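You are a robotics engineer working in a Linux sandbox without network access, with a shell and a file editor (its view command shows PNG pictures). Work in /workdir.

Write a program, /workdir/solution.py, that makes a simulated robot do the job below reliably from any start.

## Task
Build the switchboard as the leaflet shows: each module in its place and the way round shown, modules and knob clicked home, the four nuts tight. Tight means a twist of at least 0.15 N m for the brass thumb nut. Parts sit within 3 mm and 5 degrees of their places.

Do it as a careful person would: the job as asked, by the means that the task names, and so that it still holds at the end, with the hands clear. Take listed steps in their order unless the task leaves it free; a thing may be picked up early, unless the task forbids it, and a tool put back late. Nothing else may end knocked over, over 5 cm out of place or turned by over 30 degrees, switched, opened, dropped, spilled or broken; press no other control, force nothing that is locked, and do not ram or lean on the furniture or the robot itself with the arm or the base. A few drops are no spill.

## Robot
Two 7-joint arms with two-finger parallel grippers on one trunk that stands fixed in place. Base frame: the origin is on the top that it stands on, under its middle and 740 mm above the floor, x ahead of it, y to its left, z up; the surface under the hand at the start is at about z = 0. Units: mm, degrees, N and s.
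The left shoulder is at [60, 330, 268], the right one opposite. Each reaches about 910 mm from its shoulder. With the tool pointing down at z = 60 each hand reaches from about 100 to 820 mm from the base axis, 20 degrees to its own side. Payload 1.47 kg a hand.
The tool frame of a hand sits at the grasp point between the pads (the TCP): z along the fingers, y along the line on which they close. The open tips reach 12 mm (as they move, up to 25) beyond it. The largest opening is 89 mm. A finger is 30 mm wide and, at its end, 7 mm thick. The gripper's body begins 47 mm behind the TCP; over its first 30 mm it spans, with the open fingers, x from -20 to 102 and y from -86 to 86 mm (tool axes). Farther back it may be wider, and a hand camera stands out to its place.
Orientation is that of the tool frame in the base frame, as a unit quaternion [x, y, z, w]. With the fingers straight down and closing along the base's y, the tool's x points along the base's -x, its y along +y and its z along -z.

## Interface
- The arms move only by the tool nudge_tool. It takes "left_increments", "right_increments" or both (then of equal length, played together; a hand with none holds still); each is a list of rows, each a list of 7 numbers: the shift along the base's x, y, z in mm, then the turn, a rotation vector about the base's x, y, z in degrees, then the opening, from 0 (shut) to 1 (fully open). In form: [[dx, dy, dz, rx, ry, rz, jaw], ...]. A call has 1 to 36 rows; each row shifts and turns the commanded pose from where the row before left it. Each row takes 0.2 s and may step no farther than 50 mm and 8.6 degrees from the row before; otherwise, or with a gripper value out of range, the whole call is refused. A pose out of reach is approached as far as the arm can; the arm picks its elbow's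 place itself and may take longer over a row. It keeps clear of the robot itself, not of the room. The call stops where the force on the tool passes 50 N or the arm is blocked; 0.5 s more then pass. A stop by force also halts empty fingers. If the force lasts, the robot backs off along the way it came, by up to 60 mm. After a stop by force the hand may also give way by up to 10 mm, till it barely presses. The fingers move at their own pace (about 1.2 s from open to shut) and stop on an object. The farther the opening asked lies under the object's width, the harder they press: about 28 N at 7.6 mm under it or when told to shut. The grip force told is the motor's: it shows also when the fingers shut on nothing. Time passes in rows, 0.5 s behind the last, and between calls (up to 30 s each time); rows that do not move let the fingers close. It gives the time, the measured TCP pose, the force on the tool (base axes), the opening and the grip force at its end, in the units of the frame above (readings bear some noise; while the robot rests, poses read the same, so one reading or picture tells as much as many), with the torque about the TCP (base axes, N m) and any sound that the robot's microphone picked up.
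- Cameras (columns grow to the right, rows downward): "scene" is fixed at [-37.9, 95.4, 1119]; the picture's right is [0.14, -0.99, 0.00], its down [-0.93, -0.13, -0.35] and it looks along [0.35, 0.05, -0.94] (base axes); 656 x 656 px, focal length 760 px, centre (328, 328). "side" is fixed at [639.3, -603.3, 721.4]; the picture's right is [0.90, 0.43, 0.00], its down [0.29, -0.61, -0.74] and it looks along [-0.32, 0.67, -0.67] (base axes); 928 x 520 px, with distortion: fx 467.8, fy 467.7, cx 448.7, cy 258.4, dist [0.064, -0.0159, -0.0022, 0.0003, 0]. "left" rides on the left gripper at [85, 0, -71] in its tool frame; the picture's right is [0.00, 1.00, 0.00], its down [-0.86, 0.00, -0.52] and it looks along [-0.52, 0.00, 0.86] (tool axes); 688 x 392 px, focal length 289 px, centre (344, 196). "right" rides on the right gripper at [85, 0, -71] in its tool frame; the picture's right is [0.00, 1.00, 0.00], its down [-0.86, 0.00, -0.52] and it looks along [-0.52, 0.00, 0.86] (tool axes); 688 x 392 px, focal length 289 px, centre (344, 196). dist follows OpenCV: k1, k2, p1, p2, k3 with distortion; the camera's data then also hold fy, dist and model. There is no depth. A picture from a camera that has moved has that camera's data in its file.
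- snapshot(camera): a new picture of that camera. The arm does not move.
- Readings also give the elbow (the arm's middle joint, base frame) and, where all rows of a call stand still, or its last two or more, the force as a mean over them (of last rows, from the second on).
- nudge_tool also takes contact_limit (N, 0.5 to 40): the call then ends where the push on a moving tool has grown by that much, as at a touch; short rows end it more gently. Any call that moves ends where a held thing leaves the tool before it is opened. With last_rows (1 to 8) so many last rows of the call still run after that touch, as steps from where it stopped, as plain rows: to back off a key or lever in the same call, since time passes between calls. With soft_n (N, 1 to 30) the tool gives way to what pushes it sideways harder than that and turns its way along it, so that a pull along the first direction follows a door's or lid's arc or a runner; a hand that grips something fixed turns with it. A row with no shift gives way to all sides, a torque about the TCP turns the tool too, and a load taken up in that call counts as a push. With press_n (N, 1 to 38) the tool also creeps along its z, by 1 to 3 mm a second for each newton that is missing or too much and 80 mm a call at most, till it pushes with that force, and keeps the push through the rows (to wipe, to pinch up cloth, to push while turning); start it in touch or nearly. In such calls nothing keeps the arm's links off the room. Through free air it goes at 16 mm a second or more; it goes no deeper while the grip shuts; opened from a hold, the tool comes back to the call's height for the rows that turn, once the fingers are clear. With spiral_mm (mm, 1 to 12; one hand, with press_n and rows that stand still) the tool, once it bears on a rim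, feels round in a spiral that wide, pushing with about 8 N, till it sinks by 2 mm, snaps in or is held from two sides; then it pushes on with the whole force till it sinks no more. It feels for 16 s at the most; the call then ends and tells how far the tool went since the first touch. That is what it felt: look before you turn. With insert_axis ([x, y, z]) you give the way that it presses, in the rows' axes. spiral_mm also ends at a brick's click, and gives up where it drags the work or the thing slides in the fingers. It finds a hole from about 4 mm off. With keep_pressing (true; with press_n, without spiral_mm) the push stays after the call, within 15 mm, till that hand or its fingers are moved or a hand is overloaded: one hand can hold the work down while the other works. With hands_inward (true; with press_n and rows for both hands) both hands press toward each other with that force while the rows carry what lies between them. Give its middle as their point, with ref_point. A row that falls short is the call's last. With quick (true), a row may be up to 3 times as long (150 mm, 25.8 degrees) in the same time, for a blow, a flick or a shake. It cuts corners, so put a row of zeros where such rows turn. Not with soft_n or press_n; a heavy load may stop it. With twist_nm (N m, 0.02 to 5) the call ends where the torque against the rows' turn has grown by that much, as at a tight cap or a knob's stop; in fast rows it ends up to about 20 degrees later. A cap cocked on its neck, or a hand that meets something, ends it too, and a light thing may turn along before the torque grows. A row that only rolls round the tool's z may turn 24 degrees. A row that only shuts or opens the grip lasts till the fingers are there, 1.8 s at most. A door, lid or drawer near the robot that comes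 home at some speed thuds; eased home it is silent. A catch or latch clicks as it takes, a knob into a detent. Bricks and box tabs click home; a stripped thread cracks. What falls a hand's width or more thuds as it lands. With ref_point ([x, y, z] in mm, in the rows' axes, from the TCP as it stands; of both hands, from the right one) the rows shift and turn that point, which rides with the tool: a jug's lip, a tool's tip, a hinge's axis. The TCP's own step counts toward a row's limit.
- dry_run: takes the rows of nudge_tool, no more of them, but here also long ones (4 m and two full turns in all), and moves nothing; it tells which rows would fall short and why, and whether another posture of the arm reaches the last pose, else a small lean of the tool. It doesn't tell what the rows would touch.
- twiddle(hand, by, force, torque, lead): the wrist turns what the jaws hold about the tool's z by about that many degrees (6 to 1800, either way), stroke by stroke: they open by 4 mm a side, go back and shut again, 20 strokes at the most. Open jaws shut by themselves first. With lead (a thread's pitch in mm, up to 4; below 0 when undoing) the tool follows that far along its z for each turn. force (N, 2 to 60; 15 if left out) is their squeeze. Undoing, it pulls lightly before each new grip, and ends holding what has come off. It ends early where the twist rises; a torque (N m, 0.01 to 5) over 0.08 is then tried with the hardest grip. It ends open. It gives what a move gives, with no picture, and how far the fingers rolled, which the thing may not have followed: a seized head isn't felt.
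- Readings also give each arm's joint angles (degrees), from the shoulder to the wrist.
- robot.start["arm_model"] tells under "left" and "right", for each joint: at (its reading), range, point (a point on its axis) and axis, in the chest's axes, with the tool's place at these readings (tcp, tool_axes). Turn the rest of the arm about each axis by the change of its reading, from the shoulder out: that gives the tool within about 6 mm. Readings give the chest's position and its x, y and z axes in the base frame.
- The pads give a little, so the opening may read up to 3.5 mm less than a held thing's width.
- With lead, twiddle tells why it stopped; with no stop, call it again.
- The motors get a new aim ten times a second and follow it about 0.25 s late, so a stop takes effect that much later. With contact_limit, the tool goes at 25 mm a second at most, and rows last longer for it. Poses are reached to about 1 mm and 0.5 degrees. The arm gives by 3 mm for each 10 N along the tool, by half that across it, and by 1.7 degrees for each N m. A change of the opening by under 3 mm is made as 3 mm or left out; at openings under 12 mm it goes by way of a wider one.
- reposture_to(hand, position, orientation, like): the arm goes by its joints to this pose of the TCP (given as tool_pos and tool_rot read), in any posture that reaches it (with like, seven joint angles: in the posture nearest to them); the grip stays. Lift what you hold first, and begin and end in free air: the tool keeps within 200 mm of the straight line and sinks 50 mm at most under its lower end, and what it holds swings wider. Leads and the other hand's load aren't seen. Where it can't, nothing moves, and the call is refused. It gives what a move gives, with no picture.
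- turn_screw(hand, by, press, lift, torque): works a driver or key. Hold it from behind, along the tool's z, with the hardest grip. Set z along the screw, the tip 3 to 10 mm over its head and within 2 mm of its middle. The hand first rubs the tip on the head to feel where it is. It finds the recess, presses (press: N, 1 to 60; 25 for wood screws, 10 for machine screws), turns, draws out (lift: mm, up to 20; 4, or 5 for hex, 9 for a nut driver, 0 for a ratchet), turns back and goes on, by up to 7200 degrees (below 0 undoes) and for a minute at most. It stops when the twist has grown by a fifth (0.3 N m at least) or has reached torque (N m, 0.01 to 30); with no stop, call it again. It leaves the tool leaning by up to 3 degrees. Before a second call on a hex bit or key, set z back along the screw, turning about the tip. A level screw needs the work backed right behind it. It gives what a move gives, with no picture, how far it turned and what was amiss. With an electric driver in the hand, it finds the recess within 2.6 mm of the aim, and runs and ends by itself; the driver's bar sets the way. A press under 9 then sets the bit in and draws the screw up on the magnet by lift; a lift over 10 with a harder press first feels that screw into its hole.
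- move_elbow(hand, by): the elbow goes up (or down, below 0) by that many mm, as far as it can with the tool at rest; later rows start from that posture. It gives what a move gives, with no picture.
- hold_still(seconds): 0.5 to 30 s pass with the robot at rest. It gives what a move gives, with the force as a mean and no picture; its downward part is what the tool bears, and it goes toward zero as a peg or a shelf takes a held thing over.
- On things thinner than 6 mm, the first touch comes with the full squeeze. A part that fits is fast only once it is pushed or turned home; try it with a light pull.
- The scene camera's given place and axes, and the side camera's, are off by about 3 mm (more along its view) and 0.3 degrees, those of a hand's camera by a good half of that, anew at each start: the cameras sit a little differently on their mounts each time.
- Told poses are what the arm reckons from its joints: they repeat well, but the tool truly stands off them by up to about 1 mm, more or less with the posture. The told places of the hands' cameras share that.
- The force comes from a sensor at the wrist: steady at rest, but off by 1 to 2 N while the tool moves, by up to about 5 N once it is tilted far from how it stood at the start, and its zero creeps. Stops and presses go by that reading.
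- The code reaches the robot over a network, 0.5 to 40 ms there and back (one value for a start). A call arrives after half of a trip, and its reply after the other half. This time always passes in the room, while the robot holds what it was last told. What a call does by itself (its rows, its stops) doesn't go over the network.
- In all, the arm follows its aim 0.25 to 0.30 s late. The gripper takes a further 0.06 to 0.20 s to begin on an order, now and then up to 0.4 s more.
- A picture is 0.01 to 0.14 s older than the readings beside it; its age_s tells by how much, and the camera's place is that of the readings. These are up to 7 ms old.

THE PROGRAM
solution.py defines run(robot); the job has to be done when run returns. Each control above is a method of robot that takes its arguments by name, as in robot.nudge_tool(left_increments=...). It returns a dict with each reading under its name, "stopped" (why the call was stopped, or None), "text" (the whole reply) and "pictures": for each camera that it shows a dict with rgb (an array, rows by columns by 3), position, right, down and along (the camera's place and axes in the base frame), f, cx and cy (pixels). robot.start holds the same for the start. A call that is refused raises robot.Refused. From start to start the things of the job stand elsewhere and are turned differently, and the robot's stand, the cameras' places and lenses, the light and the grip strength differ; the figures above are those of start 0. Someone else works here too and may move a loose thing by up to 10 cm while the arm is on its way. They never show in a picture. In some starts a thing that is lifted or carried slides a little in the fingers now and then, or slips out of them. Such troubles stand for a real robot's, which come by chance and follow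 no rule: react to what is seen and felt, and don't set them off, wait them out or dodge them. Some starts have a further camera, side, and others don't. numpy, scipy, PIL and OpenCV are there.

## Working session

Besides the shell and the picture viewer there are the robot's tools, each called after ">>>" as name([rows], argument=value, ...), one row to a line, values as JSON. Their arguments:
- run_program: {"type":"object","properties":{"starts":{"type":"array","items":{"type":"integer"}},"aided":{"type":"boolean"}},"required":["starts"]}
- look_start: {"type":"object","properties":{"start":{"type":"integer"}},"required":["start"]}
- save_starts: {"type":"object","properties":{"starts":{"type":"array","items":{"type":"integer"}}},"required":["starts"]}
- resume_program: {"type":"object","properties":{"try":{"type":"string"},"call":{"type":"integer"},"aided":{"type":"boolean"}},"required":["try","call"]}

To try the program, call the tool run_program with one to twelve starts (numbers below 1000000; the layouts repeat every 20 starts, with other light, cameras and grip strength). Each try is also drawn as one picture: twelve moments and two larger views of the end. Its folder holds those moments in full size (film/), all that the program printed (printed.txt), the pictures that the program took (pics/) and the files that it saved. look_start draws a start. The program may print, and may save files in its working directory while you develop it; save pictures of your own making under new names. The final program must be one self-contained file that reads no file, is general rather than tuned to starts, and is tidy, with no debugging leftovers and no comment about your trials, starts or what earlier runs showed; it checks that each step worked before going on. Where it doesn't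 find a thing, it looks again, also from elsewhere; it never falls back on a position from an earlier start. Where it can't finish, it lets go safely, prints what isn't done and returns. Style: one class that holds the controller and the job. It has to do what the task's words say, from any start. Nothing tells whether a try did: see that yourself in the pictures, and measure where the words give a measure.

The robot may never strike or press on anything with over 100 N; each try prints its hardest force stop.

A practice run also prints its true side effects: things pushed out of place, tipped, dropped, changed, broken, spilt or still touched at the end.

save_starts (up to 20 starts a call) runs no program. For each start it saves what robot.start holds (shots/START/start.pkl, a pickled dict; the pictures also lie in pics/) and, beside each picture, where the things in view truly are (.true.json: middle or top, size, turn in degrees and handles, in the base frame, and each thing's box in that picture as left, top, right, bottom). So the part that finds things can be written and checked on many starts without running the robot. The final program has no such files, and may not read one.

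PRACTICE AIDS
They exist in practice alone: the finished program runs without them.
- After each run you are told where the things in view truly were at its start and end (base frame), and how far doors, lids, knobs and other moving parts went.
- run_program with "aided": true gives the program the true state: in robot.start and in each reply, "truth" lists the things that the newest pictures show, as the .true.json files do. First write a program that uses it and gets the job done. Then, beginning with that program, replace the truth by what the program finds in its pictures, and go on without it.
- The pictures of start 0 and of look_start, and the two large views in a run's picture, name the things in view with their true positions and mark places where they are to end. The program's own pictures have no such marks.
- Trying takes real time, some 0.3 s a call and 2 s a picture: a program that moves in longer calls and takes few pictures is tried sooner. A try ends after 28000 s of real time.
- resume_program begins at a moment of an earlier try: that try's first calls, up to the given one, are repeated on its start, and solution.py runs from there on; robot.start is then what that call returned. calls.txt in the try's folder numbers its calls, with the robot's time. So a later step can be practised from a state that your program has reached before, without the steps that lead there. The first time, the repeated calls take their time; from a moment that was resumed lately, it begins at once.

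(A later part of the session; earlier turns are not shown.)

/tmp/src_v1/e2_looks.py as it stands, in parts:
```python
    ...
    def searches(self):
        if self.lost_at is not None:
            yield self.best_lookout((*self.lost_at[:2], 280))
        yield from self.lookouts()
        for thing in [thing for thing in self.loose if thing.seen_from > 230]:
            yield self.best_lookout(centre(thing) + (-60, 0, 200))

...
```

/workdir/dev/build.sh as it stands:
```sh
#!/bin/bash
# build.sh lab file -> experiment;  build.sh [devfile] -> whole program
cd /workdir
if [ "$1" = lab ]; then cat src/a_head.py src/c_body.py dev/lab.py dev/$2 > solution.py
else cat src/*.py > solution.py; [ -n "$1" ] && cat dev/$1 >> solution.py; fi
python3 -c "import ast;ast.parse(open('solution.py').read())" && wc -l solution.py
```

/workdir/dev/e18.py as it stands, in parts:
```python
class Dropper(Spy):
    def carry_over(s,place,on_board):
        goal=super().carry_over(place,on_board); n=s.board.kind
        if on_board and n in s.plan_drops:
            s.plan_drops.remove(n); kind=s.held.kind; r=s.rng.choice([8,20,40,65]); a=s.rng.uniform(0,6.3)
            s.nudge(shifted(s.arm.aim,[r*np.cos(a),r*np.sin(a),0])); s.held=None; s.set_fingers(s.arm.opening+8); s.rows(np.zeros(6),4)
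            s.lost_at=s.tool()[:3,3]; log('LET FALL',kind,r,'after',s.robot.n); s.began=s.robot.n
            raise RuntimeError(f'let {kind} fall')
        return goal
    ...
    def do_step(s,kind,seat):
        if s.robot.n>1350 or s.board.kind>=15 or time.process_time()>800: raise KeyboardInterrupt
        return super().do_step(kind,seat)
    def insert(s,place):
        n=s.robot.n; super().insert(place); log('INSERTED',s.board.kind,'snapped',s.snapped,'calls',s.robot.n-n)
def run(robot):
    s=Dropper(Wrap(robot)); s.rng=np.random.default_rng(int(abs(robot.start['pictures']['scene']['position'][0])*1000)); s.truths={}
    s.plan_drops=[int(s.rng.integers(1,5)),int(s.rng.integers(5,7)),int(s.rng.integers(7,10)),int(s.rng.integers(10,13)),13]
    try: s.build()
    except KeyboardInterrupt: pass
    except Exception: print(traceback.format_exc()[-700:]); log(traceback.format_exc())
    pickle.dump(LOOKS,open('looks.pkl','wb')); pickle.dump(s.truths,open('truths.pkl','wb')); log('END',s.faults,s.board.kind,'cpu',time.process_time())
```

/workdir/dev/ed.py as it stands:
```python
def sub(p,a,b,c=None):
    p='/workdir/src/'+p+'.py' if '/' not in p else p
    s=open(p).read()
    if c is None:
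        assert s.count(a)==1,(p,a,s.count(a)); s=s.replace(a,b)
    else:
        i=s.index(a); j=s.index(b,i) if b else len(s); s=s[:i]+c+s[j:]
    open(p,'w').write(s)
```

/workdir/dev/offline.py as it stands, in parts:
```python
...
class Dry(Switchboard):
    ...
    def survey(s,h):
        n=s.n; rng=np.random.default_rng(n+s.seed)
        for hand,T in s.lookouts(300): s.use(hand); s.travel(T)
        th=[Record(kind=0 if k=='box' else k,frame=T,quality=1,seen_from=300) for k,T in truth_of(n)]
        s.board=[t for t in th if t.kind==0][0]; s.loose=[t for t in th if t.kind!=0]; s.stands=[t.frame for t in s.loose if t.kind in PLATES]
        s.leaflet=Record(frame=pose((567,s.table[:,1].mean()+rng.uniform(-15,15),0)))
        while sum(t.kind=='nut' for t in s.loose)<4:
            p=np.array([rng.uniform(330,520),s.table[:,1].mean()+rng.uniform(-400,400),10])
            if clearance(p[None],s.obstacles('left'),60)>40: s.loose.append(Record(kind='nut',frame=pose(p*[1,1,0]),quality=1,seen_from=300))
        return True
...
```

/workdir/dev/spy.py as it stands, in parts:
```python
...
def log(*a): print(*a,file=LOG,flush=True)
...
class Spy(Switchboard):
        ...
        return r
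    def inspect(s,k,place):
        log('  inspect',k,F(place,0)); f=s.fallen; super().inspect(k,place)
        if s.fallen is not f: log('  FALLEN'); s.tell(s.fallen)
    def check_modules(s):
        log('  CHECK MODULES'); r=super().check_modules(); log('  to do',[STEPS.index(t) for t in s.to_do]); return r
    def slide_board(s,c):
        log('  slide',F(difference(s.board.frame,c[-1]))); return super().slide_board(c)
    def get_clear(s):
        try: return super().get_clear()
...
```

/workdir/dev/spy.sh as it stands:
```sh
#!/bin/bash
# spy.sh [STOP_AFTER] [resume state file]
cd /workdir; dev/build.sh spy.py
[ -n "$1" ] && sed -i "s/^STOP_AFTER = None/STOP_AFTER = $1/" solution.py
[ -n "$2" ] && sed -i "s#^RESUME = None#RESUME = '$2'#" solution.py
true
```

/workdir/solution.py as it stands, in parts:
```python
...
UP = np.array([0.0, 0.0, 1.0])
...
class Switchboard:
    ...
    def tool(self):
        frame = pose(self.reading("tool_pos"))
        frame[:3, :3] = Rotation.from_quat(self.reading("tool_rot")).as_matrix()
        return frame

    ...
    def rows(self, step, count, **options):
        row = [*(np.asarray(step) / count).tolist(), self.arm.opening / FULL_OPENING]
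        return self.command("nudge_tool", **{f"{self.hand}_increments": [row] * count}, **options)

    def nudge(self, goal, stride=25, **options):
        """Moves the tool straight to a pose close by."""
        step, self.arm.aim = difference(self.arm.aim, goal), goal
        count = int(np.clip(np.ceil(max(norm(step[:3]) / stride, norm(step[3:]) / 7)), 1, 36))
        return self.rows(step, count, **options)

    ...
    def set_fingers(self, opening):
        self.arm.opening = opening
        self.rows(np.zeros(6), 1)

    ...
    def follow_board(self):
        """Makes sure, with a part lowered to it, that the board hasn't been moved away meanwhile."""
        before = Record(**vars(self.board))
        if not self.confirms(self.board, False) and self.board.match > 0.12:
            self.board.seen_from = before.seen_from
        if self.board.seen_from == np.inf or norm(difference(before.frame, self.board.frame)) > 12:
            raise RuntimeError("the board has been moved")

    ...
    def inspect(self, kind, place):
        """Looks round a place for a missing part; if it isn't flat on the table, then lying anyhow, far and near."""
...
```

```bash
cd /workdir/runs; grep -E "^(STEP|SETBACK|END|  move)" 023_start11/log.txt | cut -c1-150 | tail -22; grep -l "couldn't be pinched" 0*/log.txt; cat ../dev/sum.sh; cat ../dev/t34.py; grep -n -E "inspect|FALLEN|SETBACK|LET FALL" 030_start11/log.txt | cut -c1-120 | sed -n 1,40p
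```

```text
  move left cost 2.15 put from 460 503 30 90 -24 0 to 500 493 31 90 60 0
STEP 11 rocker after call 632 cpu 56
  move left cost 1.00 fit from 500 476 44 90 -0 0 to 348 126 72 78 -0 0
STEP 12 rocker after call 669 cpu 57
  move left cost 3.38 put from 272 727 30 -36 -1 0 to 273 696 30 0 -1 0
STEP 12 rocker after call 684 cpu 58
  move left cost 2.27 put from 267 696 30 0 -24 0 to 417 696 31 0 60 0
STEP 12 rocker after call 699 cpu 60
  move left cost 1.00 fit from 400 696 44 0 -0 0 to 380 278 72 78 -0 0
STEP 13 knob after call 738 cpu 60
  move left cost 1.48 fit from 513 213 30 35 -0 0 to 291 216 86 138 -0 0
STEP 14 cover after call 771 cpu 62
  move left cost 1.09 fit from 286 -112 39 98 -0 0 to 325 181 71 78 -0 0
STEP 15 nut after call 789 cpu 62
  move left cost 1.26 fit from 516 7 36 11 -0 0 to 240 114 87 138 -0 0
STEP 16 nut after call 847 cpu 64
  move left cost 1.22 fit from 506 287 36 20 -0 0 to 420 303 87 138 -0 0
STEP 17 nut after call 899 cpu 66
  move left cost 1.76 fit from 399 434 36 -153 -0 0 to 286 330 87 168 -0 0
STEP 18 nut after call 947 cpu 68
  move left cost 1.00 fit from 429 611 36 84 -0 0 to 376 89 87 138 -0 0
END [] cpu 69.537450056
030_start11/log.txt
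030_start4/log.txt
#!/bin/bash
# sum.sh RUN : setbacks of all its starts
cd /workdir/runs; for r in $1_start*; do echo "== $r $(tail -1 $r/log.txt | cut -c1-100)"; awk '/^STEP/{s=$2" "$3" @"$6} /SETBACK|DROPPED|FALLEN|to do|passed its limit|blocked|thud|crack/{t=$0; sub(/.*RuntimeError/,"",t); sub(/ F .* g [0-9.]+/,"",t); print "  ["s"] L"NR, substr(t,1,130)} /  inspect/{n++} END{print "  inspects",n+0}' $r/log.txt | head -${2:-14}; done
import sys; A=sys.argv[1:]; sys.argv=['x']
from rp import *
run,kind=A[0],A[1]; place=np.array([float(v) for v in A[2].split(',')]+[0]); reach=int(A[3]); views=[]
for c in A[4:]:
    s,pic=scene(run,int(c)); views.append(s.look())
print(show(s.board)); print([ (t.kind,centre(t).round()) for t in s.loose if t.kind==kind])
for view, thing in product(views, s.loose):
    if thing.kind in STOCK: view.open[covered(view, thing.kind, thing.frame, 1)] = 0
places = place + lattice(reach, 10)
for thing in s.large_things():
    beneath = distance(bounding_block(thing.kind, thing.frame), places + UP * 17) < 0
    places[beneath, 2] = 50 if thing is s.board else 19
telling=[discounted(v,s.large_things()) for v in views]
t=time.time(); fr=search(telling,kind,places,range(0,360,30),ANYHOW); print('t',time.time()-t)
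turns = [0] if kind in ROUND else range(0, 360, 90 if kind in WIDE else 180)
c=sorted((judged(telling, kind, f @ pose(yaw=turn), 2.5, 6, ANYHOW) for f in fr for turn in turns),key=lambda t:-t.score)
for f in fr[:4]: print(' guess',tool_numbers(f@DOWNWARD).round())
for x in c[:4]: print(show(x),round(x.score))
found=judged(views,kind,c[0].frame,1.5,3,ANYHOW); print('final',show(found),is_sound(found),[ (round(a.match,2),round(a.shown,2)) for a in (appraised([v],kind,found.frame,found.quality) for v in telling)])
sheet([draw(v,[(shape_of(kind),found.frame)],scale=1) for v in views],2)
if os.environ.get('MORE'):
    faces=shape_of(kind).faces[:120]
    for rest in rests_of(kind):
        starts=[]
        for frames in placed(rest,places,range(0,360,30)): starts+=list(frames[np.argsort(-support(telling,faces,frames)[0])[:3]])
        res=climb(telling,kind,np.array(starts),np.repeat((4,10),3)*ANYHOW,3,260)
        for sc,f in res[:3]:
            b=best_of(judged(telling, kind, f @ pose(yaw=turn), 2.5, 6, ANYHOW) for turn in turns)
            print(round(sc),tool_numbers(f@DOWNWARD).round(),'->',show(b),round(b.score))
    v=telling[0]; cv2.imwrite('/workdir/pics/a.png',np.hstack([(127+127*v.evidence[MATERIALS.index(m)])*v.open for m in ('white','black')]))
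121:LET FALL charger 65 after 76
122:SETBACK RuntimeError('let charger fall')
124:  inspect charger 407 149 124
141:SETBACK RuntimeError("the charger wasn't seen where it lay")
394:LET FALL breaker 65 after 262
395:SETBACK RuntimeError('let breaker fall')
397:  inspect breaker 332 179 124
431:SETBACK RuntimeError("the breaker couldn't be pinched")
433:  inspect breaker 199 53 11
441:  inspect breaker 200 -20 0
452:  inspect breaker 200 213 0
462:  inspect breaker 400 -20 0
474:  inspect breaker 400 213 0
486:SETBACK RuntimeError("the breaker wasn't seen where it lay")
488:  inspect breaker 472 286 11
500:  inspect breaker 400 213 0
515:  FALLEN
522:SETBACK RuntimeError("the breaker couldn't be pinched")
524:  inspect breaker 542 206 6
545:SETBACK RuntimeError("the fingers didn't close on the breaker")
556:SETBACK RuntimeError("the fingers didn't close on the breaker")
563:SETBACK RuntimeError('the breaker lies otherwise than it seemed')
570:SETBACK RuntimeError('the breaker lies otherwise than it seemed')
577:SETBACK RuntimeError("the breaker wasn't seen where it lay")
579:  inspect breaker 548 214 21
588:  inspect breaker 600 213 0
596:  inspect breaker 400 213 0
607:  inspect breaker 600 447 0
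617:  inspect breaker 600 -20 0
627:  inspect breaker 400 447 0
637:  inspect breaker 400 -20 0
646:  inspect breaker 200 213 0
651:  inspect breaker 200 447 0
660:  inspect breaker 200 -20 0
668:  inspect breaker 600 681 0
677:  inspect breaker 600 -254 0
685:  inspect breaker 400 681 0
697:  inspect breaker 400 -254 0
705:  inspect breaker 200 681 0
713:  inspect breaker 200 -254 0
```

```bash
cd /workdir/dev; grep -h -E "^    leaflet" ../runs/0{23,30}_start11/log.txt | cut -c1-80; grep -E "move .* from (59|6[0-9])[0-9] " ../runs/023_start11/log.txt; sed 's/s.leaflet=Record(frame=pose((567,s.table\[:,1\].mean()+rng.uniform(-15,15),0)))/s.leaflet=Record(frame=pose((564.5,229.9,0),-2.3)); print(s.table[:,1].mean(),file=sys.stderr)/' offline.py > off2.py; OMP_NUM_THREADS=1 python off2.py 11 | cut -c200-600; rm off2.py
```

```text
    leaflet at 564.6 230.1 0.0 -2.2 -0.0 0.0 q 0.52 m 0.68 from 313 no truth
    leaflet at 564.5 229.9 0.0 -2.3 -0.0 0.0 q 0.47 m 0.69 from 312 no truth
  move right cost 2.30 put from 626 -150 30 48 -24 0 to 589 -259 31 -60 60 0
L~3.4 rocL~2.3 rocL1.0 knoL1.6 covL1.2 nutL1.5 nutL1.0 nutL1.7 nutL1.0 The switchboard is built.213.55964588496835
```

```bash
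cd /workdir/dev; python - <<'EOF'
from ed import sub
sub('./e18.py',"s.held=None; s.set_fingers(s.arm.opening+8); s.rows(np.zeros(6),4)","wide=s.held.grasp.opening; s.held=None; s.set_fingers(wide); s.rows(np.zeros(6),4)")
sub('./e18.py',"if s.robot.n>1350 or s.board.kind>=15 or time.process_time()>800: raise KeyboardInterrupt","if s.board.kind>=15: raise KeyboardInterrupt")
sub('./e18.py',"    def insert(s,place):","""    def inspect(s,k,place):
        s.searches[s.board.kind]=s.searches.get(s.board.kind,0)+1
        if s.searches[s.board.kind]>7: log('GIVE UP'); raise KeyboardInterrupt
        return super().inspect(k,place)
    def get_clear(s):
        if s.robot.n>1200 or time.process_time()>500: raise KeyboardInterrupt
        return super().get_clear()
    def insert(s,place):""")
sub('./e18.py',"s.truths={}\n","s.truths={}; s.searches={}\n")
sub('./e18.py',"s.plan_drops=[int(s.rng.integers(1,5)),int(s.rng.integers(5,7)),int(s.rng.integers(7,10)),int(s.rng.integers(10,13)),13]","s.plan_drops=[int(s.rng.integers(2,5)),int(s.rng.integers(7,10)),int(s.rng.integers(11,13)),13]")
EOF
cat e18.py; ./spy.sh; cat e18.py >> ../solution.py; cd ..; python -c "import ast;ast.parse(open('solution.py').read())"; python -m pyflakes solution.py 2>/dev/null | head
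```

```text
class Dropper(Spy):
    def carry_over(s,place,on_board):
        goal=super().carry_over(place,on_board); n=s.board.kind
        if on_board and n in s.plan_drops:
            s.plan_drops.remove(n); kind=s.held.kind; r=s.rng.choice([8,20,40,65]); a=s.rng.uniform(0,6.3)
            s.nudge(shifted(s.arm.aim,[r*np.cos(a),r*np.sin(a),0])); wide=s.held.grasp.opening; s.held=None; s.set_fingers(wide); s.rows(np.zeros(6),4)
            s.lost_at=s.tool()[:3,3]; log('LET FALL',kind,r,'after',s.robot.n); s.began=s.robot.n
            raise RuntimeError(f'let {kind} fall')
        return goal
    def look_round(s,p,h):
        for v in super().look_round(p,h):
            tr=s.robot.truth; tr=tr['things'] if isinstance(tr,dict) else tr
            s.truths[s.robot.n]=tr
            yield v
    def do_step(s,kind,seat):
        if s.board.kind>=15: raise KeyboardInterrupt
        return super().do_step(kind,seat)
    def inspect(s,k,place):
        s.searches[s.board.kind]=s.searches.get(s.board.kind,0)+1
        if s.searches[s.board.kind]>7: log('GIVE UP'); raise KeyboardInterrupt
        return super().inspect(k,place)
    def get_clear(s):
        if s.robot.n>1200 or time.process_time()>500: raise KeyboardInterrupt
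        return super().get_clear()
    def insert(s,place):
        n=s.robot.n; super().insert(place); log('INSERTED',s.board.kind,'snapped',s.snapped,'calls',s.robot.n-n)
def run(robot):
    s=Dropper(Wrap(robot)); s.rng=np.random.default_rng(int(abs(robot.start['pictures']['scene']['position'][0])*1000)); s.truths={}; s.searches={}
    s.plan_drops=[int(s.rng.integers(2,5)),int(s.rng.integers(7,10)),int(s.rng.integers(11,13)),13]
    try: s.build()
    except KeyboardInterrupt: pass
    except Exception: print(traceback.format_exc()[-700:]); log(traceback.format_exc())
    pickle.dump(LOOKS,open('looks.pkl','wb')); pickle.dump(s.truths,open('truths.pkl','wb')); log('END',s.faults,s.board.kind,'cpu',time.process_time())
1997 solution.py
```

```bash
cd /workdir/dev; python - <<'EOF'
from ed import sub
sub('e3_job','''            self.nudge(self.tool())
        self.follow_board()
        if touched:''','''            self.nudge(self.tool())
        if not self.snapped:
            self.follow_board()
        if touched:''')
EOF
./spy.sh; cat e18.py >> ../solution.py; cd ..; python -c "import ast;ast.parse(open('solution.py').read())"
```

```text
1998 solution.py
```

>>> run_program(starts=[41,42,43,44,45,46,48,49,51,52,56,58], aided=true)

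```text
start 41: the program ran to its end; ended at 1483 s after 808 calls; force stops 1, the hardest at 54 N; side effects: none; picture: runs/031_start41/film.png
truly, at the start (base frame, mm): wooden back box middle [263.0, 217.0, 33.0], turned -6.0 degrees; module grid middle [246.0, 484.0, 17.0], turned -101.0 degrees; cover plate middle [281.0, -107.0, 17.0], turned -76.0 degrees; rocker switch module middle [450.0, 287.0, 11.0], turned -73.0 degrees; five-pin socket module middle [486.0, 429.0, 14.0], turned -134.0 degrees; trip breaker module middle [501.0, 559.0, 11.0], turned 57.0 degrees; rocker switch module middle [420.0, 688.0, 11.0], turned 115.0 degrees; five-pin socket module middle [314.0, 750.0, 14.0], turned 133.0 degrees; rocker switch module middle [421.0, 599.0, 11.0], turned 159.0 degrees; rocker switch module middle [488.0, 214.0, 11.0], turned 169.0 degrees; fan regulator module middle [500.0, 21.0, 19.0], turned -71.0 degrees; pilot lamp module middle [497.0, 133.0, 11.0], turned 8.0 degrees; rocker switch module middle [547.0, -157.0, 11.0], turned -104.0 degrees; charging socket module middle [450.0, -202.0, 14.0], turned 164.0 degrees; rocker switch module middle [581.0, -16.0, 11.0], turned 42.0 degrees; regulator knob middle [473.0, 347.0, 8.0], turned 117.0 degrees
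truly, at the end (base frame, mm): wooden back box middle [335.0, 174.0, 33.0], turned 44.0 degrees; module grid middle [335.0, 174.0, 43.0], turned -136.0 degrees; cover plate middle [282.0, -110.0, 17.0], turned -76.0 degrees; rocker switch module middle [436.0, 108.0, 11.0], turned -107.0 degrees; five-pin socket module middle [342.0, 232.0, 42.0], turned -136.0 degrees; trip breaker module middle [418.0, 202.0, 46.0], turned -137.0 degrees; rocker switch module middle [304.0, 93.0, 44.0], turned -136.0 degrees; five-pin socket module middle [277.0, 170.0, 42.0], turned -136.0 degrees; rocker switch module middle [321.0, 109.0, 44.0], turned -136.0 degrees; rocker switch module middle [340.0, 248.0, 72.0], turned -124.0 degrees; fan regulator module middle [361.0, 148.0, 47.0], turned -136.0 degrees; pilot lamp module middle [402.0, 186.0, 44.0], turned -136.0 degrees; rocker switch module middle [385.0, 171.0, 44.0], turned -136.0 degrees; charging socket module middle [310.0, 201.0, 42.0], turned 44.0 degrees; rocker switch module middle [337.0, 124.0, 44.0], turned -137.0 degrees; regulator knob middle [473.0, 347.0, 8.0], turned 117.0 degrees
Trying again: the fingers didn't close on the socket.
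Trying again: the socket wasn't seen where it lay.
Trying again: let socket fall.
Trying again: the breaker lies otherwise than it seemed.
Trying again: let rocker fall.
Trying again: the fingers didn't close on the rocker.
Trying again: the fingers didn't close on the rocker.
Trying again: the rocker wasn't seen where it lay.
Trying again: the rocker couldn't be pinched.
Trying again: the rocker slipped out of the fingers.
Trying again: the rocker slipped out of the fingers.
Trying again: let rocker fall.

start 42: the program ran to its end; ended at 1153 s after 622 calls; force stops 0; side effects: none; picture: runs/031_start42/film.png
truly, at the start (base frame, mm): wooden back box middle [254.0, 228.0, 33.0], turned -108.0 degrees; module grid middle [282.0, 523.0, 17.0], turned -90.0 degrees; cover plate middle [184.0, -112.0, 17.0], turned -91.0 degrees; rocker switch module middle [429.0, 438.0, 11.0], turned -47.0 degrees; five-pin socket module middle [517.0, 422.0, 14.0], turned 20.0 degrees; trip breaker module middle [456.0, 639.0, 11.0], turned 103.0 degrees; rocker switch module middle [422.0, 506.0, 11.0], turned 93.0 degrees; five-pin socket module middle [497.0, 716.0, 14.0], turned 135.0 degrees; rocker switch module middle [536.0, 567.0, 11.0], turned 87.0 degrees; rocker switch module middle [489.0, -15.0, 11.0], turned 125.0 degrees; fan regulator module middle [434.0, 256.0, 19.0], turned -97.0 degrees; pilot lamp module middle [606.0, -81.0, 11.0], turned -71.0 degrees; rocker switch module middle [506.0, 149.0, 11.0], turned -150.0 degrees; charging socket module middle [471.0, -146.0, 14.0], turned 156.0 degrees; rocker switch module middle [383.0, -298.0, 11.0], turned 22.0 degrees; regulator knob middle [415.0, 324.0, 8.0], turned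 142.0 degrees
truly, at the end (base frame, mm): wooden back box middle [288.0, 181.0, 33.0], turned -125.0 degrees; module grid middle [288.0, 182.0, 43.0], turned 55.0 degrees; cover plate middle [184.0, -112.0, 17.0], turned -91.0 degrees; rocker switch module middle [303.0, 267.0, 44.0], turned 55.0 degrees; five-pin socket module middle [344.0, 197.0, 42.0], turned 55.0 degrees; trip breaker module middle [213.0, 138.0, 46.0], turned 55.0 degrees; rocker switch module middle [290.0, 249.0, 44.0], turned 55.0 degrees; five-pin socket module middle [293.0, 124.0, 42.0], turned 55.0 degrees; rocker switch module middle [365.0, 224.0, 54.0], turned 55.0 degrees; rocker switch module middle [238.0, 175.0, 44.0], turned 55.0 degrees; fan regulator module middle [258.0, 203.0, 47.0], turned -125.0 degrees; pilot lamp module middle [226.0, 157.0, 44.0], turned -125.0 degrees; rocker switch module middle [548.0, 160.0, 14.0], turned 8.0 degrees; charging socket module middle [318.0, 161.0, 42.0], turned -125.0 degrees; rocker switch module middle [277.0, 231.0, 44.0], turned 55.0 degrees; regulator knob middle [415.0, 324.0, 8.0], turned 142.0 degrees
Trying again: let socket fall.
Trying again: the fingers didn't close on the socket.
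Trying again: the socket wasn't seen where it lay.
Trying again: let rocker fall.
Trying again: the rocker slipped out of the fingers.

start 43: the program ran to its end; ended at 709 s after 426 calls; force stops 1, the hardest at 50 N; side effects: none; picture: runs/031_start43/film.png
truly, at the start (base frame, mm): wooden back box middle [211.0, -76.0, 33.0], turned 138.0 degrees; module grid middle [266.0, 250.0, 17.0], turned -84.0 degrees; cover plate middle [221.0, -379.0, 17.0], turned -90.0 degrees; rocker switch module middle [447.0, -56.0, 11.0], turned 144.0 degrees; five-pin socket module middle [448.0, 114.0, 14.0], turned 149.0 degrees; trip breaker module middle [433.0, 209.0, 11.0], turned 85.0 degrees; rocker switch module middle [383.0, 472.0, 11.0], turned 123.0 degrees; five-pin socket module middle [568.0, 301.0, 14.0], turned 136.0 degrees; rocker switch module middle [521.0, 389.0, 11.0], turned 114.0 degrees; rocker switch module middle [410.0, -201.0, 11.0], turned 5.0 degrees; fan regulator module middle [372.0, -393.0, 19.0], turned 104.0 degrees; pilot lamp module middle [542.0, -362.0, 11.0], turned -54.0 degrees; rocker switch module middle [482.0, -440.0, 11.0], turned 83.0 degrees; charging socket module middle [445.0, -366.0, 14.0], turned -125.0 degrees; rocker switch module middle [450.0, -605.0, 11.0], turned 24.0 degrees; regulator knob middle [561.0, 207.0, 8.0], turned 133.0 degrees
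truly, at the end (base frame, mm): wooden back box middle [266.0, -74.0, 33.0], turned 166.0 degrees; module grid middle [266.0, -74.0, 43.0], turned 166.0 degrees; cover plate middle [221.0, -379.0, 17.0], turned -90.0 degrees; rocker switch module middle [447.0, -56.0, 11.0], turned 144.0 degrees; five-pin socket module middle [319.0, -48.0, 42.0], turned 166.0 degrees; trip breaker module middle [433.0, 209.0, 11.0], turned 85.0 degrees; rocker switch module middle [383.0, 472.0, 11.0], turned 123.0 degrees; five-pin socket module middle [228.0, -26.0, 53.0], turned 166.0 degrees; rocker switch module middle [521.0, 389.0, 11.0], turned 114.0 degrees; rocker switch module middle [410.0, -201.0, 11.0], turned 5.0 degrees; fan regulator module middle [258.0, -110.0, 47.0], turned -14.0 degrees; pilot lamp module middle [542.0, -362.0, 11.0], turned -54.0 degrees; rocker switch module middle [482.0, -440.0, 11.0], turned 83.0 degrees; charging socket module middle [275.0, -38.0, 42.0], turned -14.0 degrees; rocker switch module middle [450.0, -605.0, 11.0], turned 24.0 degrees; regulator knob middle [561.0, 207.0, 8.0], turned 133.0 degrees
Trying again: let socket fall.
Trying again: the part isn't felt in its place.
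Trying again: the part isn't felt in its place.
Trying again: the part isn't felt in its place.
Trying again: the part isn't felt in its place.
Trying again: the part isn't felt in its place.
Trying again: the part isn't felt in its place.
Trying again: the part isn't felt in its place.
Trying again: the part isn't felt in its place.
Trying again: the part isn't felt in its place.
Trying again: the part isn't felt in its place.
Trying again: the part isn't felt in its place.
Trying again: the part isn't felt in its place.
Trying again: the part isn't felt in its place.
Trying again: the part isn't felt in its place.
Trying again: the part isn't felt in its place.
Trying again: the part isn't felt in its place.
Trying again: the part isn't felt in its place.
Trying again: the part isn't felt in its place.
Trying again: the part isn't felt in its place.
Trying again: the part isn't felt in its place.
Trying again: the part isn't felt in its place.
Trying again: the part isn't felt in its place.
Trying again: the part isn't felt in its place.
Not done: the socket and the parts after it aren't fitted.

start 44: the program ran to its end; ended at 1114 s after 666 calls; force stops 1, the hardest at 50 N; side effects: none; picture: runs/031_start44/film.png
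truly, at the start (base frame, mm): wooden back box middle [246.0, -66.0, 33.0], turned 79.0 degrees; module grid middle [283.0, 216.0, 17.0], turned -91.0 degrees; cover plate middle [253.0, -430.0, 17.0], turned -85.0 degrees; rocker switch module middle [489.0, 292.0, 11.0], turned 167.0 degrees; five-pin socket module middle [461.0, -123.0, 14.0], turned 125.0 degrees; trip breaker module middle [440.0, 400.0, 11.0], turned -70.0 degrees; rocker switch module middle [502.0, 173.0, 11.0], turned 117.0 degrees; five-pin socket module middle [633.0, 212.0, 14.0], turned 57.0 degrees; rocker switch module middle [440.0, 145.0, 11.0], turned 13.0 degrees; rocker switch module middle [492.0, -226.0, 11.0], turned -113.0 degrees; fan regulator module middle [416.0, -262.0, 19.0], turned -110.0 degrees; pilot lamp module middle [402.0, -354.0, 11.0], turned -176.0 degrees; rocker switch module middle [434.0, -600.0, 11.0], turned 66.0 degrees; charging socket module middle [395.0, -470.0, 14.0], turned -116.0 degrees; rocker switch module middle [474.0, -417.0, 11.0], turned -84.0 degrees; regulator knob middle [460.0, 52.0, 8.0], turned -178.0 degrees
truly, at the end (base frame, mm): wooden back box middle [270.0, -53.0, 33.0], turned 100.0 degrees; module grid middle [269.0, -52.0, 43.0], turned 100.0 degrees; cover plate middle [253.0, -430.0, 17.0], turned -85.0 degrees; rocker switch module middle [489.0, 292.0, 11.0], turned 167.0 degrees; five-pin socket module middle [298.0, -1.0, 42.0], turned 100.0 degrees; trip breaker module middle [246.0, -136.0, 46.0], turned 100.0 degrees; rocker switch module middle [222.0, -3.0, 54.0], turned 100.0 degrees; five-pin socket module middle [313.0, -90.0, 42.0], turned 100.0 degrees; rocker switch module middle [227.0, -25.0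, 44.0], turned 100.0 degrees; rocker switch module middle [238.0, -91.0, 44.0], turned 100.0 degrees; fan regulator module middle [233.0, -58.0, 47.0], turned -80.0 degrees; pilot lamp module middle [242.0, -114.0, 44.0], turned 100.0 degrees; rocker switch module middle [434.0, -600.0, 11.0], turned 66.0 degrees; charging socket module middle [306.0, -46.0, 42.0], turned -80.0 degrees; rocker switch module middle [474.0, -417.0, 11.0], turned -84.0 degrees; regulator knob middle [460.0, 52.0, 8.0], turned -178.0 degrees
Trying again: let socket fall.
Trying again: the socket couldn't be pinched.
Trying again: the socket wasn't seen where it lay.
Trying again: the socket wasn't seen where it lay.
Trying again: let rocker fall.
Trying again: the part isn't felt in its place.
Trying again: the rocker wasn't seen where it lay.
Trying again: the fingers didn't close on the rocker.
Trying again: the fingers didn't close on the rocker.
Trying again: the fingers didn't close on the rocker.
Trying again: the fingers didn't close on the rocker.
Trying again: the rocker wasn't seen where it lay.

start 45: the program ran to its end; ended at 1212 s after 771 calls; force stops 0; side effects: none; picture: runs/031_start45/film.png
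truly, at the start (base frame, mm): wooden back box middle [279.0, 240.0, 33.0], turned 96.0 degrees; module grid middle [282.0, 520.0, 17.0], turned -87.0 degrees; cover plate middle [271.0, -124.0, 17.0], turned -112.0 degrees; rocker switch module middle [486.0, 456.0, 11.0], turned -87.0 degrees; five-pin socket module middle [421.0, 526.0, 14.0], turned -98.0 degrees; trip breaker module middle [553.0, 474.0, 11.0], turned -58.0 degrees; rocker switch module middle [388.0, 735.0, 11.0], turned -30.0 degrees; five-pin socket module middle [513.0, 626.0, 14.0], turned 64.0 degrees; rocker switch module middle [417.0, 655.0, 11.0], turned -55.0 degrees; rocker switch module middle [441.0, -160.0, 11.0], turned -59.0 degrees; fan regulator module middle [447.0, 42.0, 19.0], turned 169.0 degrees; pilot lamp module middle [462.0, -53.0, 11.0], turned -82.0 degrees; rocker switch module middle [434.0, 203.0, 11.0], turned 156.0 degrees; charging socket module middle [441.0, -252.0, 14.0], turned 2.0 degrees; rocker switch module middle [591.0, -171.0, 11.0], turned -18.0 degrees; regulator knob middle [423.0, 279.0, 8.0], turned 40.0 degrees
truly, at the end (base frame, mm): wooden back box middle [314.0, 239.0, 33.0], turned 71.0 degrees; module grid middle [314.0, 239.0, 43.0], turned -109.0 degrees; cover plate middle [271.0, -124.0, 17.0], turned -112.0 degrees; rocker switch module middle [360.0, 259.0, 45.0], turned -109.0 degrees; five-pin socket module middle [294.0, 294.0, 42.0], turned -109.0 degrees; trip breaker module middle [375.0, 301.0, 46.0], turned -110.0 degrees; rocker switch module middle [253.0, 177.0, 44.0], turned -109.0 degrees; five-pin socket module middle [264.0, 209.0, 42.0], turned -109.0 degrees; rocker switch module middle [305.0, 326.0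, 44.0], turned -109.0 degrees; rocker switch module middle [330.0, 174.0, 44.0], turned -109.0 degrees; fan regulator module middle [349.0, 227.0, 47.0], turned -109.0 degrees; pilot lamp module middle [367.0, 280.0, 44.0], turned -109.0 degrees; rocker switch module middle [338.0, 195.0, 44.0], turned -109.0 degrees; charging socket module middle [279.0, 252.0, 42.0], turned 71.0 degrees; rocker switch module middle [323.0, 153.0, 44.0], turned -109.0 degrees; regulator knob middle [297.0, 210.0, 59.0], turned 71.0 degrees
Trying again: let fan fall.
Trying again: the part isn't felt in its place.
Trying again: let rocker fall.
Trying again: the rocker lies otherwise than it seemed.
Trying again: the fingers didn't close on the rocker.
Trying again: the rocker wasn't seen where it lay.
Trying again: let rocker fall.
Trying again: let knob fall.

start 46: the program ran to its end; ended at 1412 s after 840 calls; force stops 0; side effects: none; picture: runs/031_start46/film.png
truly, at the start (base frame, mm): wooden back box middle [281.0, 273.0, 33.0], turned 176.0 degrees; module grid middle [216.0, 539.0, 17.0], turned -91.0 degrees; cover plate middle [243.0, -123.0, 17.0], turned -101.0 degrees; rocker switch module middle [505.0, 318.0, 11.0], turned 108.0 degrees; five-pin socket module middle [586.0, 520.0, 14.0], turned 106.0 degrees; trip breaker module middle [531.0, 600.0, 11.0], turned -41.0 degrees; rocker switch module middle [503.0, 747.0, 11.0], turned 42.0 degrees; five-pin socket module middle [503.0, 248.0, 14.0], turned -125.0 degrees; rocker switch module middle [389.0, 565.0, 11.0], turned 88.0 degrees; rocker switch module middle [520.0, -132.0, 11.0], turned -126.0 degrees; fan regulator module middle [421.0, -240.0, 19.0], turned -28.0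 degrees; pilot lamp module middle [464.0, 65.0, 11.0], turned -49.0 degrees; rocker switch module middle [592.0, -56.0, 11.0], turned -137.0 degrees; charging socket module middle [441.0, -57.0, 14.0], turned -84.0 degrees; rocker switch module middle [552.0, -233.0, 11.0], turned -158.0 degrees; regulator knob middle [405.0, -123.0, 8.0], turned 68.0 degrees
truly, at the end (base frame, mm): wooden back box middle [391.0, 298.0, 33.0], turned 178.0 degrees; module grid middle [391.0, 298.0, 43.0], turned -2.0 degrees; cover plate middle [390.0, 298.0, 49.0], turned -2.0 degrees; rocker switch module middle [311.0, 264.0, 44.0], turned -2.0 degrees; five-pin socket module middle [434.0, 259.0, 42.0], turned -2.0 degrees; trip breaker module middle [313.0, 338.0, 46.0], turned -2.0 degrees; rocker switch module middle [468.0, 258.0, 44.0], turned -2.0 degrees; five-pin socket module middle [344.0, 262.0, 42.0], turned -2.0 degrees; rocker switch module middle [425.0, 334.0, 44.0], turned -2.0 degrees; rocker switch module middle [448.0, 333.0, 44.0], turned -2.0 degrees; fan regulator module middle [392.0, 335.0, 47.0], turned 178.0 degrees; pilot lamp module middle [336.0, 337.0, 44.0], turned 178.0 degrees; rocker switch module middle [470.0, 332.0, 44.0], turned -2.0 degrees; charging socket module middle [389.0, 261.0, 42.0], turned 178.0 degrees; rocker switch module middle [358.0, 336.0, 44.0], turned -2.0 degrees; regulator knob middle [392.0, 335.0, 64.0], turned -14.0 degrees
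Trying again: let fan fall.
Trying again: the part isn't felt in its place.
Trying again: let rocker fall.
Trying again: let rocker fall.
Trying again: let knob fall.

start 48: the program ran to its end; ended at 1527 s after 974 calls; force stops 0; side effects: none; picture: runs/031_start48/film.png
truly, at the start (base frame, mm): wooden back box middle [191.0, 110.0, 33.0], turned -87.0 degrees; module grid middle [248.0, 458.0, 17.0], turned -103.0 degrees; cover plate middle [314.0, -208.0, 17.0], turned -83.0 degrees; rocker switch module middle [597.0, 406.0, 11.0], turned 105.0 degrees; five-pin socket module middle [370.0, 173.0, 14.0], turned 94.0 degrees; trip breaker module middle [469.0, 501.0, 11.0], turned -111.0 degrees; rocker switch module middle [496.0, 330.0, 11.0], turned 115.0 degrees; five-pin socket module middle [422.0, 365.0, 14.0], turned -39.0 degrees; rocker switch module middle [459.0, 595.0, 11.0], turned 35.0 degrees; rocker switch module middle [362.0, 108.0, 11.0], turned 22.0 degrees; fan regulator module middle [593.0, -133.0, 19.0], turned 164.0 degrees; pilot lamp module middle [485.0, 64.0, 11.0], turned -8.0 degrees; rocker switch module middle [465.0, -225.0, 11.0], turned -20.0 degrees; charging socket module middle [570.0, -276.0, 14.0], turned 54.0 degrees; rocker switch module middle [525.0, -362.0, 11.0], turned -62.0 degrees; regulator knob middle [400.0, 268.0, 8.0], turned 156.0 degrees
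truly, at the end (base frame, mm): wooden back box middle [270.0, 78.0, 33.0], turned -52.0 degrees; module grid middle [269.0, 77.0, 43.0], turned -52.0 degrees; cover plate middle [314.0, -208.0, 17.0], turned -83.0 degrees; rocker switch module middle [289.0, -8.0, 46.0], turned -52.0 degrees; five-pin socket module middle [212.0, 90.0, 42.0], turned -52.0 degrees; trip breaker module middle [250.0, 162.0, 46.0], turned -52.0 degrees; rocker switch module middle [319.0, 73.0, 44.0], turned -52.0 degrees; five-pin socket module middle [269.0, 19.0, 52.0], turned -52.0 degrees; rocker switch module middle [192.0, 117.0, 44.0], turned -53.0 degrees; rocker switch module middle [278.0, 127.0, 44.0], turned -52.0 degrees; fan regulator module middle [298.0, 100.0, 47.0], turned 128.0 degrees; pilot lamp module middle [264.0, 144.0, 44.0], turned 128.0 degrees; rocker switch module middle [333.0, 55.0, 44.0], turned -52.0 degrees; charging socket module middle [240.0, 54.0, 42.0], turned 128.0 degrees; rocker switch module middle [347.0, 38.0, 44.0], turned -52.0 degrees; regulator knob middle [174.0, 41.0, 14.0], turned -95.0 degrees
Trying again: let socket fall.
Trying again: the socket didn't go home.
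Trying again: the socket didn't go home.
Trying again: let rocker fall.
Trying again: let rocker fall.
Trying again: the rocker didn't go home.
Trying again: the board wasn't seen where it stood.
Trying again: the rocker wasn't seen where it lay.
Trying again: the rocker didn't go home.
Trying again: let knob fall.
Trying again: the knob doesn't sit in the fingers as it should.
Trying again: the knob wasn't seen where it lay.
Trying again: the knob wasn't seen where it lay.
Trying again: there is no way to take the knob to its place.
Trying again: there is no way to take the knob to its place.
Trying again: there is no way to take the knob to its place.
Trying again: there is no way to take the knob to its place.
Trying again: there is no way to take the knob to its place.
Trying again: there is no way to take the knob to its place.
Trying again: there is no way to take the knob to its place.
Trying again: there is no way to take the knob to its place.
Trying again: there is no way to take the knob to its place.
Trying again: there is no way to take the knob to its place.
Trying again: there is no way to take the knob to its place.
Trying again: there is no way to take the knob to its place.
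Trying again: there is no way to take the knob to its place.
Trying again: there is no way to take the knob to its place.
Trying again: there is no way to take the knob to its place.
Trying again: there is no way to take the knob to its place.
Trying again: there is no way to take the knob to its place.
Trying again: there is no way to take the knob to its place.
Trying again: there is no way to take the knob to its place.
Not done: a socket isn't home; a rocker isn't home; the knob and the parts after it aren't fitted.

start 49: the program ran to its end; ended at 1294 s after 797 calls; force stops 0; side effects: none; picture: runs/031_start49/film.png
truly, at the start (base frame, mm): wooden back box middle [230.0, 12.0, 33.0], turned 56.0 degrees; module grid middle [274.0, 348.0, 17.0], turned -93.0 degrees; cover plate middle [278.0, -289.0, 17.0], turned -90.0 degrees; rocker switch module middle [471.0, -199.0, 11.0], turned 15.0 degrees; five-pin socket module middle [492.0, 97.0, 14.0], turned 85.0 degrees; trip breaker module middle [557.0, 395.0, 11.0], turned -20.0 degrees; rocker switch module middle [496.0, 288.0, 11.0], turned 172.0 degrees; five-pin socket module middle [450.0, 534.0, 14.0], turned 8.0 degrees; rocker switch module middle [516.0, 199.0, 11.0], turned -51.0 degrees; rocker switch module middle [536.0, -224.0, 11.0], turned -48.0 degrees; fan regulator module middle [428.0, -127.0, 19.0], turned -46.0 degrees; pilot lamp module middle [478.0, 13.0, 11.0], turned 75.0 degrees; rocker switch module middle [509.0, -401.0, 11.0], turned 145.0 degrees; charging socket module middle [494.0, -496.0, 14.0], turned 74.0 degrees; rocker switch module middle [311.0, -504.0, 11.0], turned -172.0 degrees; regulator knob middle [407.0, 308.0, 8.0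], turned -89.0 degrees
truly, at the end (base frame, mm): wooden back box middle [241.0, -4.0, 33.0], turned 72.0 degrees; module grid middle [242.0, -4.0, 43.0], turned -108.0 degrees; cover plate middle [241.0, -5.0, 49.0], turned 72.0 degrees; rocker switch module middle [287.0, 17.0, 44.0], turned -108.0 degrees; five-pin socket module middle [220.0, 50.0, 42.0], turned -108.0 degrees; trip breaker module middle [301.0, 59.0, 46.0], turned -108.0 degrees; rocker switch module middle [182.0, -67.0, 44.0], turned -108.0 degrees; five-pin socket module middle [192.0, -35.0, 42.0], turned -108.0 degrees; rocker switch module middle [231.0, 82.0, 44.0], turned -108.0 degrees; rocker switch module middle [266.0, -48.0, 44.0], turned -108.0 degrees; fan regulator module middle [277.0, -15.0, 47.0], turned 72.0 degrees; pilot lamp module middle [294.0, 38.0, 44.0], turned -108.0 degrees; rocker switch module middle [259.0, -69.0, 44.0], turned -108.0 degrees; charging socket module middle [206.0, 8.0, 42.0], turned -108.0 degrees; rocker switch module middle [252.0, -90.0, 44.0], turned -108.0 degrees; regulator knob middle [277.0, -15.0, 64.0], turned 173.0 degrees
Trying again: let socket fall.
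Trying again: the socket lies otherwise than it seemed.
Trying again: let rocker fall.
Trying again: the fingers didn't close on the rocker.
Trying again: the rocker wasn't seen where it lay.
Trying again: let rocker fall.
Trying again: the rocker wasn't seen where it lay.
Trying again: let knob fall.
Trying again: the knob lies otherwise than it seemed.
Trying again: the knob lies otherwise than it seemed.

start 51: the program ran to its end; ended at 1303 s after 740 calls; force stops 0; side effects: none; picture: runs/031_start51/film.png
truly, at the start (base frame, mm): wooden back box middle [307.0, 207.0, 33.0], turned -83.0 degrees; module grid middle [263.0, 502.0, 17.0], turned -84.0 degrees; cover plate middle [282.0, -85.0, 17.0], turned -82.0 degrees; rocker switch module middle [498.0, 397.0, 11.0], turned 123.0 degrees; five-pin socket module middle [567.0, 573.0, 14.0], turned -15.0 degrees; trip breaker module middle [461.0, 466.0, 11.0], turned -11.0 degrees; rocker switch module middle [460.0, 688.0, 11.0], turned -80.0 degrees; five-pin socket module middle [542.0, 654.0, 14.0], turned 17.0 degrees; rocker switch module middle [278.0, 720.0, 11.0], turned -36.0 degrees; rocker switch module middle [597.0, -38.0, 11.0], turned -6.0 degrees; fan regulator module middle [487.0, 138.0, 19.0], turned -69.0 degrees; pilot lamp module middle [634.0, -143.0, 11.0], turned 48.0 degrees; rocker switch module middle [423.0, -135.0, 11.0], turned -93.0 degrees; charging socket module middle [446.0, -207.0, 14.0], turned -167.0 degrees; rocker switch module middle [519.0, -153.0, 11.0], turned 6.0 degrees; regulator knob middle [511.0, 212.0, 8.0], turned 100.0 degrees
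truly, at the end (base frame, mm): wooden back box middle [331.0, 192.0, 33.0], turned -100.0 degrees; module grid middle [330.0, 192.0, 43.0], turned 80.0 degrees; cover plate middle [282.0, -85.0, 17.0], turned -82.0 degrees; rocker switch module middle [303.0, 253.0, 44.0], turned 80.0 degrees; five-pin socket module middle [374.0, 230.0, 42.0], turned 80.0 degrees; trip breaker module middle [281.0, 120.0, 46.0], turned 80.0 degrees; rocker switch module middle [307.0, 275.0, 44.0], turned 80.0 degrees; five-pin socket module middle [359.0, 141.0, 42.0], turned 80.0 degrees; rocker switch module middle [354.0, 108.0, 44.0], turned 80.0 degrees; rocker switch module middle [380.0, 263.0, 44.0], turned 80.0 degrees; fan regulator module middle [294.0, 198.0, 47.0], turned 80.0 degrees; pilot lamp module middle [284.0, 142.0, 45.0], turned -100.0 degrees; rocker switch module middle [300.0, 231.0, 44.0], turned 81.0 degrees; charging socket module middle [367.0, 185.0, 42.0], turned -100.0 degrees; rocker switch module middle [288.0, 164.0, 45.0], turned 80.0 degrees; regulator knob middle [231.0, 192.0, 13.0], turned -87.0 degrees
Trying again: the fingers didn't close on the charger.
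Trying again: the charger wasn't seen where it lay.
Trying again: let socket fall.
Trying again: let rocker fall.
Trying again: let rocker fall.
Trying again: let knob fall.
Trying again: the knob wasn't seen where it lay.
Trying again: there is no way to take the knob to its place.
Trying again: there is no way to take the knob to its place.
Trying again: there is no way to take the knob to its place.
Trying again: there is no way to take the knob to its place.
Trying again: there is no way to take the knob to its place.
Trying again: there is no way to take the knob to its place.
Trying again: there is no way to take the knob to its place.
Trying again: there is no way to take the knob to its place.
Trying again: there is no way to take the knob to its place.
Trying again: there is no way to take the knob to its place.
Trying again: there is no way to take the knob to its place.
Trying again: there is no way to take the knob to its place.
Trying again: there is no way to take the knob to its place.
Trying again: there is no way to take the knob to its place.
Trying again: there is no way to take the knob to its place.
Trying again: there is no way to take the knob to its place.
Trying again: there is no way to take the knob to its place.
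Trying again: there is no way to take the knob to its place.
Trying again: there is no way to take the knob to its place.
Trying again: there is no way to take the knob to its place.
Trying again: there is no way to take the knob to its place.
Trying again: there is no way to take the knob to its place.
Not done: the knob and the parts after it aren't fitted.

start 52: the program ran to its end; ended at 1642 s after 975 calls; force stops 1, the hardest at 319 N; side effects: none; picture: runs/031_start52/film.png
truly, at the start (base frame, mm): wooden back box middle [222.0, 176.0, 33.0], turned 8.0 degrees; module grid middle [245.0, 541.0, 17.0], turned -98.0 degrees; cover plate middle [239.0, -125.0, 17.0], turned -69.0 degrees; rocker switch module middle [421.0, 283.0, 11.0], turned 174.0 degrees; five-pin socket module middle [512.0, 334.0, 14.0], turned -15.0 degrees; trip breaker module middle [479.0, 685.0, 11.0], turned 154.0 degrees; rocker switch module middle [400.0, 677.0, 11.0], turned -89.0 degrees; five-pin socket module middle [298.0, 728.0, 14.0], turned 147.0 degrees; rocker switch module middle [503.0, 493.0, 11.0], turned 20.0 degrees; rocker switch module middle [374.0, 351.0, 11.0], turned -68.0 degrees; fan regulator module middle [448.0, -306.0, 19.0], turned 137.0 degrees; pilot lamp module middle [575.0, -95.0, 11.0], turned 107.0 degrees; rocker switch module middle [420.0, -14.0, 11.0], turned -171.0 degrees; charging socket module middle [451.0, 63.0, 14.0], turned -85.0 degrees; rocker switch module middle [462.0, -88.0, 11.0], turned 142.0 degrees; regulator knob middle [523.0, 399.0, 8.0], turned 8.0 degrees
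truly, at the end (base frame, mm): wooden back box middle [280.0, 199.0, 33.0], turned 59.0 degrees; module grid middle [279.0, 199.0, 43.0], turned -121.0 degrees; cover plate middle [200.0, -221.0, 17.0], turned -51.0 degrees; rocker switch module middle [328.0, 209.0, 46.0], turned -121.0 degrees; five-pin socket module middle [224.0, 179.0, 42.0], turned -121.0 degrees; trip breaker module middle [351.0, 248.0, 48.0], turned -120.0 degrees; rocker switch module middle [287.0, 286.0, 44.0], turned -120.0 degrees; five-pin socket module middle [270.0, 257.0, 42.0], turned -121.0 degrees; rocker switch module middle [207.0, 150.0, 44.0], turned -120.0 degrees; rocker switch module middle [282.0, 132.0, 45.0], turned -121.0 degrees; fan regulator module middle [311.0, 180.0, 47.0], turned -121.0 degrees; pilot lamp module middle [339.0, 228.0, 46.0], turned -120.0 degrees; rocker switch module middle [293.0, 151.0, 45.0], turned -121.0 degrees; charging socket module middle [247.0, 218.0, 42.0], turned 59.0 degrees; rocker switch module middle [270.0, 112.0, 45.0], turned -121.0 degrees; regulator knob middle [311.0, 180.0, 64.0], turned -5.0 degrees
Trying again: let fan fall.
Trying again: the part isn't felt in its place.
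Trying again: the part isn't felt in its place.
Trying again: the part isn't felt in its place.
Trying again: let rocker fall.
Trying again: the fingers didn't close on the rocker.
Trying again: the fingers didn't close on the rocker.
Trying again: the fingers didn't close on the rocker.
Trying again: the part isn't felt in its place.
Trying again: the part isn't felt in its place.
Trying again: the part isn't felt in its place.
Trying again: the part isn't felt in its place.
Trying again: let rocker fall.
Trying again: the part isn't felt in its place.
Trying again: let knob fall.
Trying again: the knob wasn't seen where it lay.
Trying again: the cover wasn't seen where it lay.
Trying again: there is no way to take the cover to its place.
Trying again: there is no way to take the cover to its place.
Trying again: there is no way to take the cover to its place.
Trying again: there is no way to take the cover to its place.
Trying again: there is no way to take the cover to its place.
Trying again: there is no way to take the cover to its place.
Trying again: there is no way to take the cover to its place.
Trying again: there is no way to take the cover to its place.
Trying again: there is no way to take the cover to its place.
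Trying again: there is no way to take the cover to its place.
Trying again: there is no way to take the cover to its place.
Trying again: there is no way to take the cover to its place.
Trying again: there is no way to take the cover to its place.
Trying again: there is no way to take the cover to its place.
Trying again: there is no way to take the cover to its place.
Trying again: there is no way to take the cover to its place.
Trying again: there is no way to take the cover to its place.
Trying again: there is no way to take the cover to its place.
Trying again: there is no way to take the cover to its place.
Trying again: there is no way to take the cover to its place.
Trying again: there is no way to take the cover to its place.
Trying again: there is no way to take the cover to its place.
Trying again: there is no way to take the cover to its place.
Not done: the cover and the parts after it aren't fitted.

start 56: the program ran to its end; ended at 1134 s after 699 calls; force stops 0; side effects: none; picture: runs/031_start56/film.png
truly, at the start (base frame, mm): wooden back box middle [278.0, 188.0, 33.0], turned -95.0 degrees; module grid middle [212.0, 532.0, 17.0], turned -81.0 degrees; cover plate middle [235.0, -115.0, 17.0], turned -114.0 degrees; rocker switch module middle [510.0, 190.0, 11.0], turned -37.0 degrees; five-pin socket module middle [575.0, 643.0, 14.0], turned 120.0 degrees; trip breaker module middle [292.0, 358.0, 11.0], turned 108.0 degrees; rocker switch module middle [449.0, 276.0, 11.0], turned 65.0 degrees; five-pin socket module middle [459.0, 432.0, 14.0], turned -109.0 degrees; rocker switch module middle [390.0, 695.0, 11.0], turned -57.0 degrees; rocker switch module middle [416.0, 196.0, 11.0], turned -149.0 degrees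; fan regulator module middle [518.0, 1.0, 19.0], turned 62.0 degrees; pilot lamp module middle [425.0, -86.0, 11.0], turned 154.0 degrees; rocker switch module middle [505.0, -73.0, 11.0], turned -15.0 degrees; charging socket module middle [451.0, -236.0, 14.0], turned 119.0 degrees; rocker switch module middle [647.0, -96.0, 11.0], turned 20.0 degrees; regulator knob middle [429.0, 369.0, 8.0], turned -71.0 degrees
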